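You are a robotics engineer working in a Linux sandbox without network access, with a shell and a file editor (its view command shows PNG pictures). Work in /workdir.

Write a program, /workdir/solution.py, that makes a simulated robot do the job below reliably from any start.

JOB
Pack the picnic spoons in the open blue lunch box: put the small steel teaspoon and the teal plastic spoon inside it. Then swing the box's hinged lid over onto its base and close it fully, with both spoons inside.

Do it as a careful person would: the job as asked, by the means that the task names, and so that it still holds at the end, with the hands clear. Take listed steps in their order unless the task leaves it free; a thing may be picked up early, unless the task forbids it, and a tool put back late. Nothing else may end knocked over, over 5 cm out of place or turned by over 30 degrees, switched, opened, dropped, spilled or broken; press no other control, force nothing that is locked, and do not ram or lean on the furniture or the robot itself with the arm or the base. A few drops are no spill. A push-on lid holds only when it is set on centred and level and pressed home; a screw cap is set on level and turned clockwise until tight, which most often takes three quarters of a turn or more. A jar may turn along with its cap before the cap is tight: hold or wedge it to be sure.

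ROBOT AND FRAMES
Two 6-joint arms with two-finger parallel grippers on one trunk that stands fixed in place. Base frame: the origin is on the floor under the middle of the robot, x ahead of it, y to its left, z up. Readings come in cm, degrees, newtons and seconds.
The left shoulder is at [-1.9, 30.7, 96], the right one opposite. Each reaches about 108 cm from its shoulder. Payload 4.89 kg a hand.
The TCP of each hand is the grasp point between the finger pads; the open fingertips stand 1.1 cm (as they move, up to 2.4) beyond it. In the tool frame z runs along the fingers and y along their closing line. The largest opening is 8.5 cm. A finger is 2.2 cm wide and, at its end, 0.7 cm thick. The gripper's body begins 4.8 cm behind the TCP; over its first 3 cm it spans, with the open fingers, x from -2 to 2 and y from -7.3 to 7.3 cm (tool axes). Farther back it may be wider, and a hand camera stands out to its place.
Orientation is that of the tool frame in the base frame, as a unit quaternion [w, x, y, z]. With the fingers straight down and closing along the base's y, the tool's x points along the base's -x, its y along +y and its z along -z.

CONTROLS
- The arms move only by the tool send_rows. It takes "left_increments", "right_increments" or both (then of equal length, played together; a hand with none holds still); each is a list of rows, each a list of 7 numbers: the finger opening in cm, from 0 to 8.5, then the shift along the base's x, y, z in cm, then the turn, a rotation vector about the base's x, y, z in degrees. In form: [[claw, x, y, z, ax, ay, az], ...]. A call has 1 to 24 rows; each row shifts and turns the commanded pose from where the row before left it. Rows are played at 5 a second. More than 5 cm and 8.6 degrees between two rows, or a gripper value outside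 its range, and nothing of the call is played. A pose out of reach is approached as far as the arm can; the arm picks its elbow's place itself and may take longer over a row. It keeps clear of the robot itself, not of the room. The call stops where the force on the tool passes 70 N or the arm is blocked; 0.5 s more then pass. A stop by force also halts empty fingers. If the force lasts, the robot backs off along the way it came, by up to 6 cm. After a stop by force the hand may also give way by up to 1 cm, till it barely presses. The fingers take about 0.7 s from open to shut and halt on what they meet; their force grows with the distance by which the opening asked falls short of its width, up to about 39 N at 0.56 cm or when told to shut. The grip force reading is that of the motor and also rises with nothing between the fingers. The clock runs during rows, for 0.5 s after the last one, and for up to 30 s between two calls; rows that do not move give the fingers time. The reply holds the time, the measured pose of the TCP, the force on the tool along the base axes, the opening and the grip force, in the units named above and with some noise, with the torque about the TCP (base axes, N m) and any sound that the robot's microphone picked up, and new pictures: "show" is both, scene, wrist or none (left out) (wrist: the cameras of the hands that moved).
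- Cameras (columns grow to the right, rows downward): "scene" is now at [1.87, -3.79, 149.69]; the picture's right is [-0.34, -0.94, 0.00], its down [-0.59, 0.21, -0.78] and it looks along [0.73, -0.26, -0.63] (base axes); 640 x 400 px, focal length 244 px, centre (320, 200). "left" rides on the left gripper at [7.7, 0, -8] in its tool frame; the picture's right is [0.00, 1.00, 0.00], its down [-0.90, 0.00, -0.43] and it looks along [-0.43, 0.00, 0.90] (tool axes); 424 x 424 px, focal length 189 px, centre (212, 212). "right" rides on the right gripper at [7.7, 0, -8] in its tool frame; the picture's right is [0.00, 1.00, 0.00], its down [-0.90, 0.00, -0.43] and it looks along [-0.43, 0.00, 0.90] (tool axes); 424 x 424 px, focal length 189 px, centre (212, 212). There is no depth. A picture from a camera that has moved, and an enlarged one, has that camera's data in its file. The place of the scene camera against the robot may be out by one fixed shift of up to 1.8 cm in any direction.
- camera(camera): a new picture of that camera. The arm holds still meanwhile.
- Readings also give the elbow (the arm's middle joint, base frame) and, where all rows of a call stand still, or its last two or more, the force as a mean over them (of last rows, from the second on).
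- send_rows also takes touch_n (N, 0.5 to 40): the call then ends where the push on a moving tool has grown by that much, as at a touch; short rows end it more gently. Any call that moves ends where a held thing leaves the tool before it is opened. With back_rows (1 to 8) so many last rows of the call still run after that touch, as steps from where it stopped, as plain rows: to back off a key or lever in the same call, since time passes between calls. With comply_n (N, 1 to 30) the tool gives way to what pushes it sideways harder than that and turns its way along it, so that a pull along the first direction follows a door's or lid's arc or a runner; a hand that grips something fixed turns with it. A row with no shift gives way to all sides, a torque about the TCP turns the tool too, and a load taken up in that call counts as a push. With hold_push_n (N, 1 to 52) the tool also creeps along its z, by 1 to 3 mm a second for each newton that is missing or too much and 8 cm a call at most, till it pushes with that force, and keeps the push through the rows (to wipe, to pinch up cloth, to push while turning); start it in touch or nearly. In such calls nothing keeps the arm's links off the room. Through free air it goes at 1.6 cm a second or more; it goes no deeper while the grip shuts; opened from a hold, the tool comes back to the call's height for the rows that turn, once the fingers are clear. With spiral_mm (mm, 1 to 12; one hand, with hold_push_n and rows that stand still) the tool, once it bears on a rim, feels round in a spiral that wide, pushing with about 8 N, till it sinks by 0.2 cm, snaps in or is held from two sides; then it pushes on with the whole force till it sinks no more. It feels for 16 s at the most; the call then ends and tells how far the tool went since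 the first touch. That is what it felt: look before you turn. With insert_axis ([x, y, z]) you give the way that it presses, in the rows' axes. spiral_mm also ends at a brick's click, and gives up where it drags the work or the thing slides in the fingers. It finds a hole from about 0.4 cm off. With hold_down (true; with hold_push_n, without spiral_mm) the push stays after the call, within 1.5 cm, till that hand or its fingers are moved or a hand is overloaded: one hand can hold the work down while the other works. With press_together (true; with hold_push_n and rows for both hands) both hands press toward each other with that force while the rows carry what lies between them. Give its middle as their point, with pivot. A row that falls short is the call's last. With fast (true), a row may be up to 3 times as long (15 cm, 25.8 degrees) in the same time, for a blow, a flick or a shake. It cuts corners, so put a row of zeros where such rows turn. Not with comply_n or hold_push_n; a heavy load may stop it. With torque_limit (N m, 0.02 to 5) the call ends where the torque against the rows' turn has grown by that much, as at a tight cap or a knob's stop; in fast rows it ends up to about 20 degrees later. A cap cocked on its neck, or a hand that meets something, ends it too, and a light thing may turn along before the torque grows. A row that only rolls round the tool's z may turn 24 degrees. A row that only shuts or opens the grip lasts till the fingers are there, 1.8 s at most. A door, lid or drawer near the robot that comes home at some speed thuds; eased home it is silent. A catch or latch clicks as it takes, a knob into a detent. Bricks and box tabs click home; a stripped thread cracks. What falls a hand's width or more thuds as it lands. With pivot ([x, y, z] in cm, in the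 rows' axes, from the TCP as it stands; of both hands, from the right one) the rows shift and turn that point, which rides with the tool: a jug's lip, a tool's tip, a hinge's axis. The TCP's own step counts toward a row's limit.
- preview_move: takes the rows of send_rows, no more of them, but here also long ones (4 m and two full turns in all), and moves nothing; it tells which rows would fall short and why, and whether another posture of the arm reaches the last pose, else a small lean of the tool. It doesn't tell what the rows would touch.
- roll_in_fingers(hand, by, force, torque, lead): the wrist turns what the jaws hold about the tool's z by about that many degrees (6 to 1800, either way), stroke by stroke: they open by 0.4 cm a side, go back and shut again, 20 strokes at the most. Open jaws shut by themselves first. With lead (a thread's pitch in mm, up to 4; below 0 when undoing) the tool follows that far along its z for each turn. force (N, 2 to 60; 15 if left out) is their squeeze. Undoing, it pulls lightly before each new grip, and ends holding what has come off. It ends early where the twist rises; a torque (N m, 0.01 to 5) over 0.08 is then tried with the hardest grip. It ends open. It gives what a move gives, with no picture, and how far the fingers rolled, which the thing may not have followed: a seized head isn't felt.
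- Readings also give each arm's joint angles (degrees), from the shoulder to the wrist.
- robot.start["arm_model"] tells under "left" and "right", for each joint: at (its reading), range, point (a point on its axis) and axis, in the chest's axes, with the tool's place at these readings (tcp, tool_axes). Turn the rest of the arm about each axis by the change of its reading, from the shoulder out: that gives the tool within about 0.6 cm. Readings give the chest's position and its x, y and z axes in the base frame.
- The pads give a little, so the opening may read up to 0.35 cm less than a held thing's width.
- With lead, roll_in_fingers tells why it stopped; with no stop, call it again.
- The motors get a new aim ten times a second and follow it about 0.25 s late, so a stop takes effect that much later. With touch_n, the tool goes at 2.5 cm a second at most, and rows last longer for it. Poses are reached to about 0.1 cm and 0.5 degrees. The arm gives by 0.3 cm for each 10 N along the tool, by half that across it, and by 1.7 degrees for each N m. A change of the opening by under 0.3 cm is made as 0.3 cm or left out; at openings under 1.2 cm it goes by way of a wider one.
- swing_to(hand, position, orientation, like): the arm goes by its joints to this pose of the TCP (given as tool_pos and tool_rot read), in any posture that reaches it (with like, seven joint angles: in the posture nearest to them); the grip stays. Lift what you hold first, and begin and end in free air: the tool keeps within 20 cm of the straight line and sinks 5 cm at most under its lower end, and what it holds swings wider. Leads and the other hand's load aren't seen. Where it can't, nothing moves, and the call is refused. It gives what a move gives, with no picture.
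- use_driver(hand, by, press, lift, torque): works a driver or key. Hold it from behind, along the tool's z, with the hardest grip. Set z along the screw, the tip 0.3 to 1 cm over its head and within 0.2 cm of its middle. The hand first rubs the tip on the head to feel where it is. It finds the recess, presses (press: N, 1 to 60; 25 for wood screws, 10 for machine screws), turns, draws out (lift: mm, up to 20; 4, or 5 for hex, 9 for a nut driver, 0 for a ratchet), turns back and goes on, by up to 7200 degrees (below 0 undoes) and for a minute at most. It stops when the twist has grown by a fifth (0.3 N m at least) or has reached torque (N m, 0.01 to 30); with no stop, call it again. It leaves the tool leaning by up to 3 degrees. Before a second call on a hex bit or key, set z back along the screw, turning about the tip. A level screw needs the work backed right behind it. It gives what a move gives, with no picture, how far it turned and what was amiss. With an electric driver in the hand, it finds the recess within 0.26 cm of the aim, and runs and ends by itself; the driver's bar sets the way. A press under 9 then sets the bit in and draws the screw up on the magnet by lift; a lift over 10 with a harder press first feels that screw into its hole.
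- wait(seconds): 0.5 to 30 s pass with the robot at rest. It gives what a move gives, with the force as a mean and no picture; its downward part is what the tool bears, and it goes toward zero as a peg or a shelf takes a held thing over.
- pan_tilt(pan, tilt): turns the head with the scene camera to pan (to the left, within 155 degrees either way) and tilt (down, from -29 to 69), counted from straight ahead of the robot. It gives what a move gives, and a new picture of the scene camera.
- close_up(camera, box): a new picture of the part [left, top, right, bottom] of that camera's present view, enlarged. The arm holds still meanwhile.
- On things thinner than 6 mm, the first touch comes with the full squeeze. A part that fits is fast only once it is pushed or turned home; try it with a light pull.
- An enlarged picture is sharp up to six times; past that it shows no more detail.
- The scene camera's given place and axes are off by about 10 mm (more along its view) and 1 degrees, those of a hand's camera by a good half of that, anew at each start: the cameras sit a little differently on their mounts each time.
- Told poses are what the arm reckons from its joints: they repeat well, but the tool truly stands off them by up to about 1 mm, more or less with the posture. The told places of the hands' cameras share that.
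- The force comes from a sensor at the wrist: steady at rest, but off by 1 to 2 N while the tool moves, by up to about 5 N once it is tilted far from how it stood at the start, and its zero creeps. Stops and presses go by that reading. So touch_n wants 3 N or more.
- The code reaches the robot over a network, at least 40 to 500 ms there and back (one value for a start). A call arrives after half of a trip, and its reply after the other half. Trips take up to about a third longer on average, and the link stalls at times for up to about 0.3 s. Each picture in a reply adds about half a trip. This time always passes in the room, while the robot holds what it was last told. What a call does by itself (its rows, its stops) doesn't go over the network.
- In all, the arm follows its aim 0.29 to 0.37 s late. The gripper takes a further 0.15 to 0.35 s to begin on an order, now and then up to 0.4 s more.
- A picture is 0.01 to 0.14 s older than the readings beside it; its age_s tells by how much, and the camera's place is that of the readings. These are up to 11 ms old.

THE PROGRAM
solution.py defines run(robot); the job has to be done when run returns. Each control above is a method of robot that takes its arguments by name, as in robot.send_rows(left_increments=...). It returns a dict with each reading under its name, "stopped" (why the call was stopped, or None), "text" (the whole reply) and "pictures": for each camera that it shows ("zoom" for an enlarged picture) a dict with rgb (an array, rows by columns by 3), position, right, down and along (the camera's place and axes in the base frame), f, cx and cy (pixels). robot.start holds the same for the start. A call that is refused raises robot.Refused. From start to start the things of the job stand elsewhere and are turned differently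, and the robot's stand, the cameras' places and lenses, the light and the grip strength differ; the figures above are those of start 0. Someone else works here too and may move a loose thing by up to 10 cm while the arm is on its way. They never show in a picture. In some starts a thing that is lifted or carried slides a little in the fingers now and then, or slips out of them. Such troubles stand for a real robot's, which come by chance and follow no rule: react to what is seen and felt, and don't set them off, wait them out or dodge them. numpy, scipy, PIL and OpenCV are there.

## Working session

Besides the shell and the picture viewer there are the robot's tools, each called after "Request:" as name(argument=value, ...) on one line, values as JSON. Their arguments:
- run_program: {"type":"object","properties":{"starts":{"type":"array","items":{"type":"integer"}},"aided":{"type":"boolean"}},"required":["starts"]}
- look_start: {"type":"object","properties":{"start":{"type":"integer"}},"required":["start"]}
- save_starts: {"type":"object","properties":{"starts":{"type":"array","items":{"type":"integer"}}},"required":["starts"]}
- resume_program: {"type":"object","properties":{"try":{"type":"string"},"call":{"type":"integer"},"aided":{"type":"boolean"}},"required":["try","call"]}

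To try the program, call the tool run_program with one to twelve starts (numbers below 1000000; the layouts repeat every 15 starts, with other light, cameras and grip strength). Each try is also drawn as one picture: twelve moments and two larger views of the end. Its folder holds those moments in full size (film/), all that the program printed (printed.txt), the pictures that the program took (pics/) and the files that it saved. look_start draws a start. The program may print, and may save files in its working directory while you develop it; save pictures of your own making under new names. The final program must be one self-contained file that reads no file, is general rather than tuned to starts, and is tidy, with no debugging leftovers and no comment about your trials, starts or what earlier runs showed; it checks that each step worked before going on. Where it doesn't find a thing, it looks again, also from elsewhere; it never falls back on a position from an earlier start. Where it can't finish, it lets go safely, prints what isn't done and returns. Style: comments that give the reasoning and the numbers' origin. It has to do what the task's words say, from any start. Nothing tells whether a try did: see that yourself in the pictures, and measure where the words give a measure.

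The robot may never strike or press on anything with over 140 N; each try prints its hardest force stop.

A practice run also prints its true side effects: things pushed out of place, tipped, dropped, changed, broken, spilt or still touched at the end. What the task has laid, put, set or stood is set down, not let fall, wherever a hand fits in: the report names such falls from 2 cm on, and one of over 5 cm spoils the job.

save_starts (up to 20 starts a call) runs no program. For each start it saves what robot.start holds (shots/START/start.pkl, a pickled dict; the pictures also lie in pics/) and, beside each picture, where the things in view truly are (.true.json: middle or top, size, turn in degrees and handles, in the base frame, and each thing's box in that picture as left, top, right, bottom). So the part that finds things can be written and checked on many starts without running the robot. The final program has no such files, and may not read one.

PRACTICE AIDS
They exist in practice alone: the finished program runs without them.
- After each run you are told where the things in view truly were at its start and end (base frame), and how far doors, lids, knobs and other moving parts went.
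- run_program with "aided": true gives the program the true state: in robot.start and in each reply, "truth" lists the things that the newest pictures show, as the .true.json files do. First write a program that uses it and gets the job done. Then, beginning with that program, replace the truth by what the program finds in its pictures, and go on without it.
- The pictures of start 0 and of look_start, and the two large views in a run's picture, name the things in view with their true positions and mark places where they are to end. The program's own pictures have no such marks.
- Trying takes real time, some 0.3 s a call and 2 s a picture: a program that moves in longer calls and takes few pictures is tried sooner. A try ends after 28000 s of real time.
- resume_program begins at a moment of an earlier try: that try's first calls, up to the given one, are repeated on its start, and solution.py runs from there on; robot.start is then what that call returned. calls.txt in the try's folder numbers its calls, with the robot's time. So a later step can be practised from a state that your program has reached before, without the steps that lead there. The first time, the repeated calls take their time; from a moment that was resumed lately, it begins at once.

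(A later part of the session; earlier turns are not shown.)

Request:
run_program(starts=[105,106,107,108,109,110,111,112])

```text
start 105: the program ran to its end; ended at 134 s after 74 calls; force stops 0; side effects: none; picture: runs/026_start105/film.png
truly, at the start (base frame, cm): teaspoon middle [73.6, -5.1, 91.7], turned -99.0 degrees; lunch box top [69.8, -27.3, 91.4], turned 123.0 degrees; teal plastic spoon middle [58.9, 21.0, 91.7], turned -127.0 degrees; lunch box lid middle [60.4, -33.3, 102.0], turned to 105.0 degrees (shut 0.0, open 105.0)
truly, at the end (base frame, cm): lunch box lid middle [70.0, -27.2, 97.7], turned to -0.0 degrees (shut 0.0, open 105.0); lid middle [82.7, -44.5, 112.0], turned -177.0 degrees; lunch box middle [69.8, -27.4, 93.1], turned 123.0 degrees
truly, parts that move: lunch box lid turns from 0 (shut) to 105 (open) degrees: 105 at the start, -0 to 105 on the way, -0 at the end; left dish cupboard cupboard door turns from 0 (shut) to 94 (open) degrees: 0 at the start, 0 to 0 on the way, 0 at the end; top dish cupboard drawer slides from 0 (shut) to 475 (open) mm: 0 at the start, 0 to 0 on the way, 0 at the end; second dish cupboard drawer slides from 0 (shut) to 475 (open) mm: 0 at the start, 0 to 0 on the way, 0 at the end
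Done: both spoons are in the lunch box and its lid is latched.

start 106: the program ran to its end; ended at 170 s after 73 calls; force stops 0; side effects: none; picture: runs/026_start106/film.png
truly, at the start (base frame, cm): teaspoon middle [69.4, 21.5, 91.7], turned -175.0 degrees; lunch box top [65.9, -5.2, 91.4], turned -176.0 degrees; teal plastic spoon middle [72.2, 30.4, 91.7], turned -179.0 degrees; lunch box lid middle [66.7, -16.4, 102.0], turned to 105.0 degrees (shut 0.0, open 105.0)
truly, at the end (base frame, cm): teal plastic spoon middle [65.7, -3.1, 92.1], turned -176.0 degrees; lunch box lid middle [65.9, -5.0, 97.7], turned to -0.0 degrees (shut 0.0, open 105.0)
truly, parts that move: lunch box lid turns from 0 (shut) to 105 (open) degrees: 105 at the start, -0 to 105 on the way, -0 at the end; top dish cupboard drawer slides from 0 (shut) to 475 (open) mm: 0 at the start, 0 to 0 on the way, 0 at the end; second dish cupboard drawer slides from 0 (shut) to 475 (open) mm: 0 at the start, 0 to 0 on the way, 0 at the end; left dish cupboard cupboard door turns from 0 (shut) to 94 (open) degrees: 0 at the start, 0 to 0 on the way, 0 at the end
Done: both spoons are in the lunch box and its lid is latched.

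start 107: the program ran to its end; ended at 248 s after 104 calls; force stops 0; side effects: none; picture: runs/026_start107/film.png
truly, at the start (base frame, cm): teaspoon middle [58.4, 6.5, 91.7], turned -42.0 degrees; lunch box top [80.9, -24.5, 91.4], turned -23.0 degrees; teal plastic spoon middle [64.2, 28.6, 91.7], turned -168.0 degrees; lunch box lid middle [85.3, -14.2, 102.0], turned to 105.0 degrees (shut 0.0, open 105.0); lid middle [81.0, -41.4, 112.0], turned -178.0 degrees; water bottle middle [81.0, -41.4, 101.6], turned -178.0 degrees
truly, at the end (base frame, cm): lunch box lid middle [80.8, -24.6, 97.7], turned to -0.0 degrees (shut 0.0, open 105.0); lid middle [81.0, -41.4, 112.0], turned -178.0 degrees; water bottle middle [81.0, -41.4, 101.6], turned -178.0 degrees
truly, parts that move: lunch box lid turns from 0 (shut) to 105 (open) degrees: 105 at the start, -0 to 105 on the way, -0 at the end; top dish cupboard drawer slides from 0 (shut) to 475 (open) mm: 0 at the start, 0 to 0 on the way, 0 at the end; left dish cupboard cupboard door turns from 0 (shut) to 94 (open) degrees: 0 at the start, 0 to 0 on the way, 0 at the end; second dish cupboard drawer slides from 0 (shut) to 475 (open) mm: 0 at the start, 0 to 0 on the way, 0 at the end
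Trying again: the steel teaspoon slipped out of the fingers.
Done: both spoons are in the lunch box and its lid is latched.

start 108: the program ran to its end; ended at 191 s after 81 calls; force stops 0; side effects: none; picture: runs/026_start108/film.png
truly, at the start (base frame, cm): teaspoon middle [72.7, 8.2, 91.7], turned 64.0 degrees; teal plastic spoon middle [81.9, 23.0, 91.7], turned -140.0 degrees; lunch box lid middle [66.2, -21.5, 102.0], turned to 105.0 degrees (shut 0.0, open 105.0)
truly, at the end (base frame, cm): lunch box lid middle [77.3, -19.0, 97.7], turned to -0.0 degrees (shut 0.0, open 105.0)
truly, parts that move: lunch box lid turns from 0 (shut) to 105 (open) degrees: 105 at the start, -0 to 105 on the way, -0 at the end; top dish cupboard drawer slides from 0 (shut) to 475 (open) mm: 0 at the start, 0 to 0 on the way, 0 at the end; left dish cupboard cupboard door turns from 0 (shut) to 94 (open) degrees: 0 at the start, 0 to 0 on the way, 0 at the end; second dish cupboard drawer slides from 0 (shut) to 475 (open) mm: 0 at the start, 0 to 0 on the way, 0 at the end
Done: both spoons are in the lunch box and its lid is latched.

start 109: the program ran to its end; ended at 293 s after 101 calls; force stops 0; side effects: none; picture: runs/026_start109/film.png
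truly, at the start (base frame, cm): teaspoon middle [91.9, 4.1, 91.7], turned -105.0 degrees; lunch box top [92.3, -13.2, 91.4], turned -11.0 degrees; teal plastic spoon middle [87.1, 21.3, 91.6], turned -6.0 degrees; lunch box lid middle [94.4, -2.3, 102.0], turned to 105.0 degrees (shut 0.0, open 105.0)
truly, at the end (base frame, cm): lunch box lid middle [92.2, -13.4, 97.7], turned to -0.0 degrees (shut 0.0, open 105.0)
truly, parts that move: lunch box lid turns from 0 (shut) to 105 (open) degrees: 105 at the start, -0 to 105 on the way, -0 at the end; top dish cupboard drawer slides from 0 (shut) to 475 (open) mm: 0 at the start, 0 to 0 on the way, 0 at the end; second dish cupboard drawer slides from 0 (shut) to 475 (open) mm: 0 at the start, 0 to 0 on the way, 0 at the end; left dish cupboard cupboard door turns from 0 (shut) to 94 (open) degrees: 0 at the start, 0 to 0 on the way, 0 at the end
Trying again: the fingers missed the steel teaspoon.
Done: both spoons are in the lunch box and its lid is latched.

start 110: the program ran to its end; ended at 243 s after 98 calls; force stops 0; side effects: none; picture: runs/026_start110/film.png
truly, at the start (base frame, cm): teaspoon middle [78.4, 6.6, 91.7], turned -37.0 degrees; lunch box top [89.5, -17.3, 91.4], turned -35.0 degrees; teal plastic spoon middle [69.0, 22.3, 91.7], turned 165.0 degrees; lunch box lid middle [96.0, -8.2, 102.0], turned to 105.0 degrees (shut 0.0, open 105.0)
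truly, at the end (base frame, cm): lunch box lid middle [89.4, -17.5, 97.7], turned to -0.0 degrees (shut 0.0, open 105.0)
truly, parts that move: lunch box lid turns from 0 (shut) to 105 (open) degrees: 105 at the start, 0 to 105 on the way, -0 at the end; top dish cupboard drawer slides from 0 (shut) to 475 (open) mm: 0 at the start, 0 to 0 on the way, 0 at the end; second dish cupboard drawer slides from 0 (shut) to 475 (open) mm: 0 at the start, 0 to 0 on the way, 0 at the end; left dish cupboard cupboard door turns from 0 (shut) to 94 (open) degrees: 0 at the start, 0 to 0 on the way, 0 at the end
Done: both spoons are in the lunch box and its lid is latched.

start 111: the program ran to its end; ended at 205 s after 85 calls; force stops 0; side effects: none; picture: runs/026_start111/film.png
truly, at the start (base frame, cm): teaspoon middle [59.4, 10.7, 91.7], turned -20.0 degrees; lunch box top [74.3, -16.2, 91.4], turned 165.0 degrees; teal plastic spoon middle [74.1, 13.6, 91.7], turned -62.0 degrees; lunch box lid middle [71.5, -27.0, 102.0], turned to 105.0 degrees (shut 0.0, open 105.0)
truly, at the end (base frame, cm): lunch box lid middle [74.4, -16.0, 97.7], turned to -0.0 degrees (shut 0.0, open 105.0); lid middle [81.8, -44.0, 112.0], turned -177.0 degrees
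truly, parts that move: lunch box lid turns from 0 (shut) to 105 (open) degrees: 105 at the start, -0 to 105 on the way, -0 at the end; top dish cupboard drawer slides from 0 (shut) to 475 (open) mm: 0 at the start, 0 to 0 on the way, 0 at the end; left dish cupboard cupboard door turns from 0 (shut) to 94 (open) degrees: 0 at the start, 0 to 0 on the way, 0 at the end; second dish cupboard drawer slides from 0 (shut) to 475 (open) mm: 0 at the start, 0 to 0 on the way, 0 at the end
Done: both spoons are in the lunch box and its lid is latched.

start 112: the program ran to its end; ended at 178 s after 80 calls; force stops 0; side effects: none; picture: runs/026_start112/film.png
truly, at the start (base frame, cm): teaspoon middle [81.8, 1.3, 91.7], turned 166.0 degrees; teal plastic spoon middle [72.5, 22.3, 91.7], turned 107.0 degrees; lunch box lid middle [61.3, -14.0, 102.0], turned to 105.0 degrees (shut 0.0, open 105.0)
truly, at the end (base frame, cm): lunch box lid middle [71.5, -19.1, 97.7], turned to -0.0 degrees (shut 0.0, open 105.0)
truly, parts that move: lunch box lid turns from 0 (shut) to 105 (open) degrees: 105 at the start, -0 to 105 on the way, -0 at the end; top dish cupboard drawer slides from 0 (shut) to 475 (open) mm: 0 at the start, 0 to 0 on the way, 0 at the end; left dish cupboard cupboard door turns from 0 (shut) to 94 (open) degrees: 0 at the start, 0 to 0 on the way, 0 at the end; second dish cupboard drawer slides from 0 (shut) to 475 (open) mm: 0 at the start, 0 to 0 on the way, 0 at the end
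Done: both spoons are in the lunch box and its lid is latched.
```

```bash
cd /workdir/runs; for d in 026_*; do echo $d; ls $d/pics/*.png | xargs -n1 basename | tr '\n' ' '; echo; done; cat 026_start105/calls.txt | cut -c1-110 | tail -45
```

```text
026_start105
000_left.png 000_right.png 000_scene.png 002_left.png 006_right.png 011_left.png 012_right.png 014_right.png 018_left.png 022_right.png 034_left.png 035_right.png 043_right.png 046_right.png 059_left.png 060_right.png 068_right.png 072_left.png 073_right.png 079_right.png 081_left.png 082_right.png 
026_start106
000_left.png 000_right.png 000_scene.png 002_left.png 006_right.png 011_left.png 012_right.png 015_right.png 017_right.png 021_left.png 033_left.png 034_right.png 042_left.png 045_left.png 057_left.png 058_right.png 066_left.png 072_left.png 073_right.png 079_right.png 082_left.png 083_right.png 
026_start107
000_left.png 000_right.png 000_scene.png 002_left.png 006_right.png 010_left.png 011_right.png 014_right.png 017_left.png 022_right.png 035_right.png 039_right.png 061_right.png 072_left.png 073_right.png 080_right.png 083_right.png 094_left.png 095_right.png 102_right.png 106_left.png 107_right.png 113_right.png 115_left.png 116_right.png 
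026_start108
000_left.png 000_right.png 000_scene.png 002_left.png 006_right.png 011_left.png 012_right.png 015_right.png 018_left.png 025_right.png 040_left.png 041_right.png 049_right.png 053_left.png 066_left.png 067_right.png 074_left.png 082_left.png 083_right.png 089_right.png 091_left.png 092_right.png 
026_start109
000_left.png 000_right.png 000_scene.png 002_left.png 006_right.png 011_left.png 012_right.png 015_right.png 019_left.png 023_left.png 034_left.png 037_left.png 053_left.png 057_left.png 068_left.png 069_right.png 076_left.png 079_left.png 091_left.png 092_right.png 099_left.png 104_left.png 105_right.png 111_right.png 113_left.png 114_right.png 
026_start110
000_left.png 000_right.png 000_scene.png 002_left.png 006_right.png 011_left.png 012_right.png 016_left.png 017_right.png 019_right.png 023_left.png 028_right.png 040_left.png 041_right.png 049_right.png 053_right.png 074_right.png 085_left.png 086_right.png 093_right.png 100_left.png 101_right.png 107_left.png 111_left.png 112_right.png 
026_start111
000_left.png 000_right.png 000_scene.png 002_left.png 006_right.png 011_left.png 012_right.png 015_right.png 019_left.png 025_right.png 037_left.png 038_right.png 041_right.png 051_right.png 058_left.png 073_left.png 074_right.png 081_left.png 089_left.png 090_right.png 096_right.png 098_left.png 099_right.png 
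026_start112
000_left.png 000_right.png 000_scene.png 002_left.png 006_right.png 011_left.png 012_right.png 015_right.png 018_left.png 022_right.png 035_left.png 036_right.png 044_right.png 049_left.png 063_left.png 064_right.png 072_left.png 078_left.png 079_right.png 085_right.png 087_left.png 088_right.png 
30 53.6 s send_rows
31 55.0 s send_rows
32 57.3 s send_rows
33 58.7 s send_rows
34 58.8 s camera
35 64.4 s send_rows
36 64.4 s camera
37 70.6 s send_rows
38 71.7 s send_rows
39 73.4 s send_rows
40 75.7 s send_rows
41 76.6 s send_rows
42 78.2 s send_rows
43 79.5 s send_rows
44 85.0 s send_rows
45 86.3 s send_rows
46 86.3 s camera
47 86.5 s camera
48 90.8 s send_rows
49 91.7 s send_rows
50 93.0 s send_rows
51 95.3 s send_rows
52 96.7 s send_rows
53 96.8 s camera
54 100.1 s send_rows
55 105.0 s send_rows
56 105.0 s camera
57 105.2 s camera
58 110.7 s send_rows
59 111.7 s send_rows
60 113.0 s send_rows
61 114.3 s send_rows
62 114.3 s camera
63 116.0 s send_rows
64 116.0 s camera
65 116.2 s camera
66 121.2 s send_rows
67 122.5 s send_rows
68 123.8 s send_rows
69 125.1 s send_rows
70 126.4 s send_rows
71 127.9 s send_rows
72 129.8 s send_rows
73 131.2 s send_rows
74 133.8 s send_rows
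```

View /workdir/runs/026_start107/film.png

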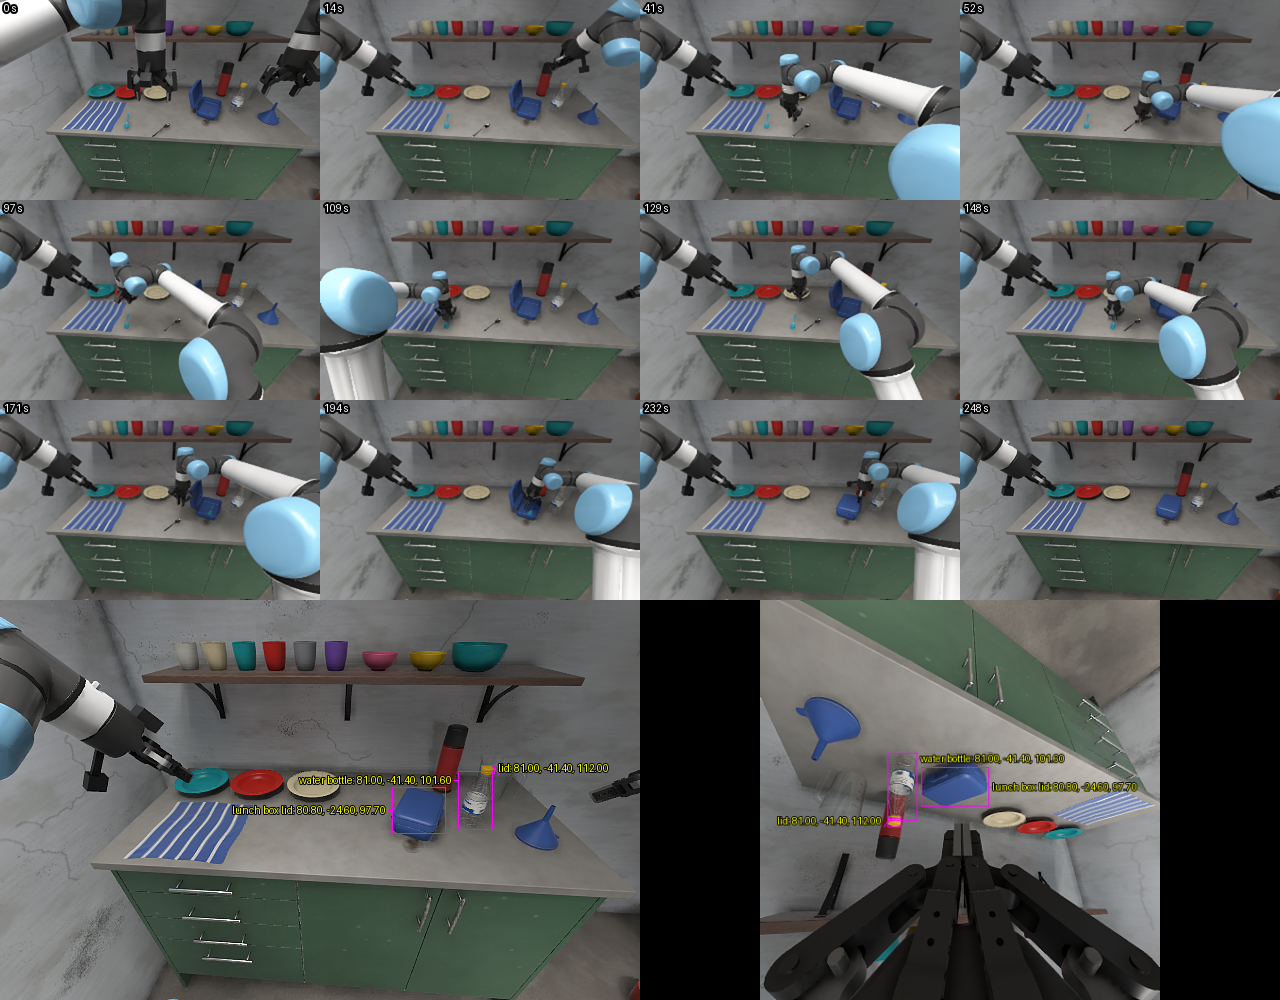

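```bash
cd /workdir/dev; cat > mont.py <<'E'
import sys,glob,json,numpy as np,cv2,re
from PIL import Image
tiles=[]
for d in sorted(sum([glob.glob('/workdir/runs/%s_*'%r) for r in sys.argv[1:]],[])):
    fs=sorted(glob.glob(d+'/pics/*.png'))
    f=fs[-3]
    im=np.array(Image.open(f).convert('RGB'))
    im=cv2.resize(im[20:340,52:372],(400,400),interpolation=cv2.INTER_CUBIC)
    cv2.putText(im,d.split('_start')[1]+' '+f.split('/')[-1],(5,20),0,.6,(255,255,0),2)
    tiles.append(im)
while len(tiles)%4: tiles.append(np.zeros_like(tiles[0]))
Image.fromarray(np.vstack([np.hstack(tiles[i:i+4]) for i in range(0,len(tiles),4)])).save('/workdir/dev/mont_%s.png'%sys.argv[1])
E
python mont.py 026
```

```text
(no output)
```

View /workdir/dev/mont_026.png

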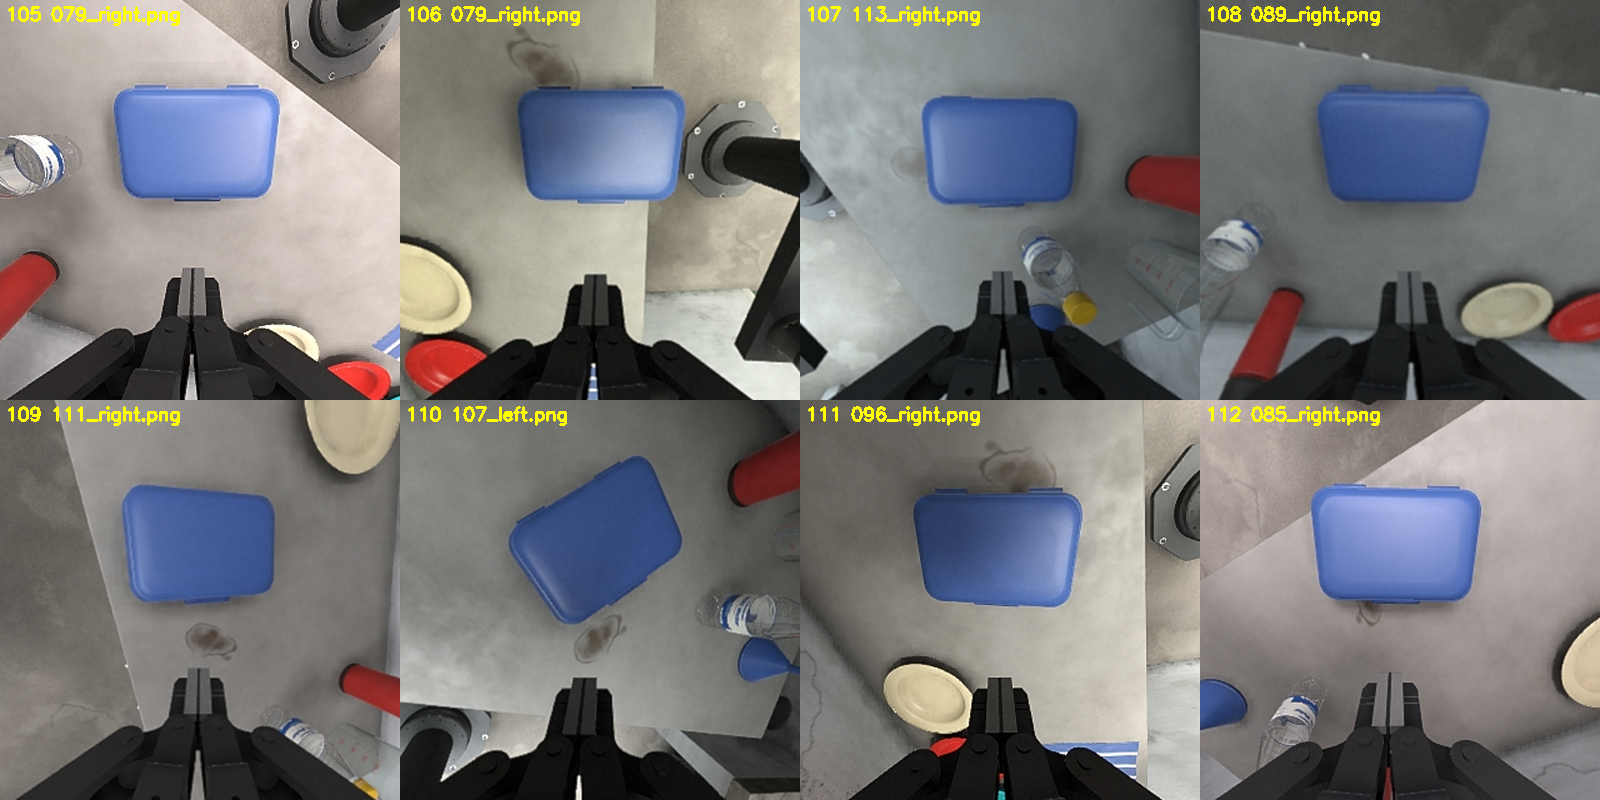

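```bash
cd /workdir/dev; sed -i 's/fs\[-3\]/fs[-6]/' mont.py; python mont.py 026
```

```text
(no output)
```

View /workdir/dev/mont_026.png

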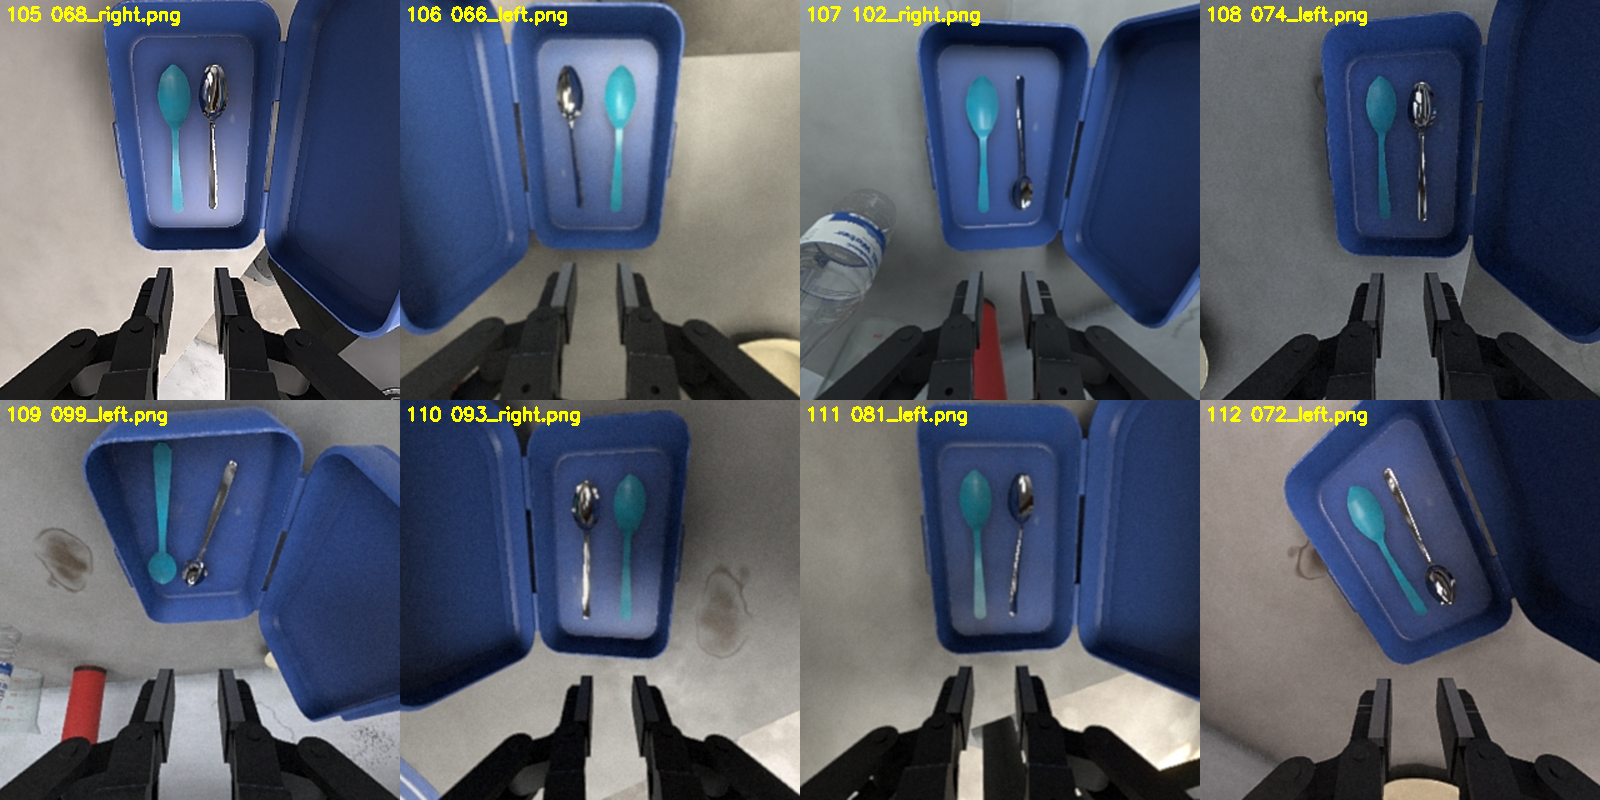

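Request:
run_program(starts=[113,114,115,116,117,118,119])

```text
start 113: the program ran to its end; ended at 170 s after 88 calls; force stops 0; side effects: none; picture: runs/027_start113/film.png
truly, at the start (base frame, cm): teaspoon middle [70.2, 3.4, 91.7], turned -56.0 degrees; lunch box top [64.9, -26.1, 91.4], turned 142.0 degrees; teal plastic spoon middle [66.5, 14.1, 91.7], turned -180.0 degrees; lunch box lid middle [58.0, -34.9, 102.0], turned to 105.0 degrees (shut 0.0, open 105.0); lid middle [79.4, -47.6, 112.0], turned 179.0 degrees; lunch box middle [64.9, -26.1, 93.1], turned 142.0 degrees
truly, at the end (base frame, cm): lunch box lid middle [65.1, -25.9, 97.7], turned to -0.0 degrees (shut 0.0, open 105.0); lid middle [79.4, -47.6, 112.0], turned 179.0 degrees; lunch box middle [64.9, -26.2, 93.1], turned 142.0 degrees; water bottle middle [79.4, -47.6, 101.6], turned 179.0 degrees
truly, parts that move: lunch box lid turns from 0 (shut) to 105 (open) degrees: 105 at the start, -0 to 105 on the way, -0 at the end; top dish cupboard drawer slides from 0 (shut) to 475 (open) mm: 0 at the start, 0 to 0 on the way, 0 at the end; left dish cupboard cupboard door turns from 0 (shut) to 94 (open) degrees: 0 at the start, 0 to 0 on the way, 0 at the end; second dish cupboard drawer slides from 0 (shut) to 475 (open) mm: 0 at the start, 0 to 0 on the way, 0 at the end
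Trying again: the teal spoon slipped out of the fingers.
Done: both spoons are in the lunch box and its lid is latched.

start 114: the program ran to its end; ended at 337 s after 114 calls; force stops 0; side effects: none; picture: runs/027_start114/film.png
truly, at the start (base frame, cm): teaspoon middle [68.1, 11.3, 91.7], turned 45.0 degrees; lunch box top [75.8, -8.1, 91.4], turned 43.0 degrees; teal plastic spoon middle [81.6, 19.5, 91.7], turned -67.0 degrees; lunch box lid middle [68.2, 0.1, 102.0], turned to 105.0 degrees (shut 0.0, open 105.0)
truly, at the end (base frame, cm): lunch box lid middle [76.0, -8.3, 97.7], turned to -0.0 degrees (shut 0.0, open 105.0)
truly, parts that move: lunch box lid turns from 0 (shut) to 105 (open) degrees: 105 at the start, 0 to 105 on the way, -0 at the end; left dish cupboard cupboard door turns from 0 (shut) to 94 (open) degrees: 0 at the start, 0 to 0 on the way, 0 at the end; top dish cupboard drawer slides from 0 (shut) to 475 (open) mm: 0 at the start, 0 to 0 on the way, 0 at the end; second dish cupboard drawer slides from 0 (shut) to 475 (open) mm: 0 at the start, 0 to 0 on the way, 0 at the end
Trying again: the steel teaspoon slipped out of the fingers.
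Trying again: the steel teaspoon slipped out of the fingers.
Done: both spoons are in the lunch box and its lid is latched.

start 115: the program ran to its end; ended at 248 s after 78 calls; force stops 0; side effects: none; picture: runs/027_start115/film.png
truly, at the start (base frame, cm): teaspoon middle [73.3, 1.9, 91.7], turned 93.0 degrees; lunch box top [72.9, -17.8, 91.4], turned -26.0 degrees; teal plastic spoon middle [69.7, 19.6, 91.7], turned -3.0 degrees; lunch box lid middle [77.9, -7.8, 102.0], turned to 105.0 degrees (shut 0.0, open 105.0)
truly, at the end (base frame, cm): lunch box lid middle [72.8, -18.0, 97.7], turned to -0.0 degrees (shut 0.0, open 105.0); lid middle [82.2, -52.3, 112.0], turned 180.0 degrees
truly, parts that move: lunch box lid turns from 0 (shut) to 105 (open) degrees: 105 at the start, 0 to 105 on the way, -0 at the end; top dish cupboard drawer slides from 0 (shut) to 475 (open) mm: 0 at the start, 0 to 0 on the way, 0 at the end; second dish cupboard drawer slides from 0 (shut) to 475 (open) mm: 0 at the start, 0 to 0 on the way, 0 at the end; left dish cupboard cupboard door turns from 0 (shut) to 94 (open) degrees: 0 at the start, 0 to 0 on the way, 0 at the end
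Done: both spoons are in the lunch box and its lid is latched.

start 116: the program ran to its end; ended at 279 s after 112 calls; force stops 0; side effects: none; picture: runs/027_start116/film.png
truly, at the start (base frame, cm): teaspoon middle [78.2, 20.5, 91.7], turned -177.0 degrees; lunch box top [73.7, -22.2, 91.4], turned -98.0 degrees; teal plastic spoon middle [64.3, 29.6, 91.7], turned -76.0 degrees; lunch box lid middle [84.8, -23.7, 102.0], turned to 105.0 degrees (shut 0.0, open 105.0)
truly, at the end (base frame, cm): lunch box lid middle [73.6, -22.2, 97.7], turned to -0.0 degrees (shut 0.0, open 105.0)
truly, parts that move: lunch box lid turns from 0 (shut) to 105 (open) degrees: 105 at the start, -0 to 105 on the way, -0 at the end; top dish cupboard drawer slides from 0 (shut) to 475 (open) mm: 0 at the start, 0 to 0 on the way, 0 at the end; second dish cupboard drawer slides from 0 (shut) to 475 (open) mm: 0 at the start, 0 to 0 on the way, 0 at the end; left dish cupboard cupboard door turns from 0 (shut) to 94 (open) degrees: 0 at the start, 0 to 0 on the way, 0 at the end
Trying again: the fingers missed the steel teaspoon.
Done: both spoons are in the lunch box and its lid is latched.

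start 117: the program ran to its end; ended at 366 s after 113 calls; force stops 0; side effects: none; picture: runs/027_start117/film.png
truly, at the start (base frame, cm): teaspoon middle [87.8, 23.4, 91.7], turned -58.0 degrees; lunch box top [89.4, -17.7, 91.4], turned -31.0 degrees; teal plastic spoon middle [81.0, 3.5, 91.7], turned -169.0 degrees; lunch box lid middle [95.1, -8.1, 102.0], turned to 105.0 degrees (shut 0.0, open 105.0)
truly, at the end (base frame, cm): lunch box lid middle [89.3, -17.9, 97.7], turned to -0.0 degrees (shut 0.0, open 105.0)
truly, parts that move: lunch box lid turns from 0 (shut) to 105 (open) degrees: 105 at the start, 0 to 105 on the way, -0 at the end; top dish cupboard drawer slides from 0 (shut) to 475 (open) mm: 0 at the start, 0 to 0 on the way, 0 at the end; second dish cupboard drawer slides from 0 (shut) to 475 (open) mm: 0 at the start, 0 to 0 on the way, 0 at the end; left dish cupboard cupboard door turns from 0 (shut) to 94 (open) degrees: 0 at the start, 0 to 0 on the way, 0 at the end
Done: both spoons are in the lunch box and its lid is latched.

start 118: the program ran to its end; ended at 481 s after 192 calls; force stops 0; side effects: teaspoon tipped; picture: runs/027_start118/film.png
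truly, at the start (base frame, cm): teaspoon middle [58.9, 14.6, 91.7], turned -93.0 degrees; lunch box top [79.1, -9.6, 91.4], turned -137.0 degrees; teal plastic spoon middle [65.7, 30.6, 91.7], turned -80.0 degrees; lunch box lid middle [86.7, -17.8, 102.0], turned to 105.0 degrees (shut 0.0, open 105.0); lid middle [82.4, -32.3, 112.0], turned 179.0 degrees; water bottle middle [82.4, -32.3, 101.6], turned 179.0 degrees
truly, at the end (base frame, cm): lunch box lid middle [78.9, -9.4, 97.7], turned to -0.0 degrees (shut 0.0, open 105.0); lid middle [82.4, -32.3, 112.0], turned 179.0 degrees
truly, parts that move: lunch box lid turns from 0 (shut) to 105 (open) degrees: 105 at the start, -0 to 105 on the way, -0 at the end; top dish cupboard drawer slides from 0 (shut) to 475 (open) mm: 0 at the start, 0 to 0 on the way, 0 at the end; second dish cupboard drawer slides from 0 (shut) to 475 (open) mm: 0 at the start, 0 to 0 on the way, 0 at the end; left dish cupboard cupboard door turns from 0 (shut) to 94 (open) degrees: 0 at the start, 0 to 0 on the way, 0 at the end
Trying again: the steel teaspoon was not found.
Trying again: the teal spoon slipped out of the fingers.
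Trying again: the steel teaspoon slipped out of the fingers.
Done: both spoons are in the lunch box and its lid is latched.

start 119: the program ran to its end; ended at 259 s after 109 calls; force stops 0; side effects: none; picture: runs/027_start119/film.png
truly, at the start (base frame, cm): teaspoon middle [70.3, 2.6, 91.7], turned -16.0 degrees; lunch box top [66.0, -15.4, 91.4], turned -65.0 degrees; teal plastic spoon middle [74.3, 15.5, 91.7], turned -150.0 degrees; lunch box lid middle [76.1, -10.6, 102.0], turned to 105.0 degrees (shut 0.0, open 105.0); lunch box middle [66.0, -15.4, 93.1], turned -65.0 degrees; lid middle [79.4, -55.9, 112.0], turned 177.0 degrees
truly, at the end (base frame, cm): lunch box lid middle [65.8, -15.5, 97.7], turned to -0.0 degrees (shut 0.0, open 105.0); lid middle [79.4, -55.9, 112.0], turned 177.0 degrees
truly, parts that move: lunch box lid turns from 0 (shut) to 105 (open) degrees: 105 at the start, -0 to 105 on the way, -0 at the end; top dish cupboard drawer slides from 0 (shut) to 475 (open) mm: 0 at the start, 0 to 0 on the way, 0 at the end; second dish cupboard drawer slides from 0 (shut) to 475 (open) mm: 0 at the start, 0 to 0 on the way, 0 at the end; left dish cupboard cupboard door turns from 0 (shut) to 94 (open) degrees: 0 at the start, 0 to 0 on the way, 0 at the end
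Trying again: the steel teaspoon slipped out of the fingers.
Trying again: the fingers missed the steel teaspoon.
Done: both spoons are in the lunch box and its lid is latched.
```

```bash
cd /workdir/dev; python mont.py 027; cat > allpics.py <<'E'
import sys,glob,numpy as np,cv2
from PIL import Image
d=sys.argv[1]; a=int(sys.argv[2]); b=int(sys.argv[3]); S=int(sys.argv[4]) if len(sys.argv)>4 else 265
tiles=[]
for f in sorted(glob.glob('/workdir/runs/%s/pics/*.png'%d)):
    n=int(f.split('/')[-1][:3])
    if not a<=n<=b: continue
    im=cv2.resize(np.array(Image.open(f).convert('RGB')),(S,S),interpolation=cv2.INTER_AREA)
    cv2.putText(im,f.split('/')[-1][:-4],(5,16),0,.55,(255,255,0),2)
    tiles.append(im)
k=1600//S
while len(tiles)%k: tiles.append(np.zeros_like(tiles[0]))
Image.fromarray(np.vstack([np.hstack(tiles[i:i+k]) for i in range(0,len(tiles),k)])).save('/workdir/dev/all.png')
E
python allpics.py 027_start118 1 999 228
```

```text
(no output)
```

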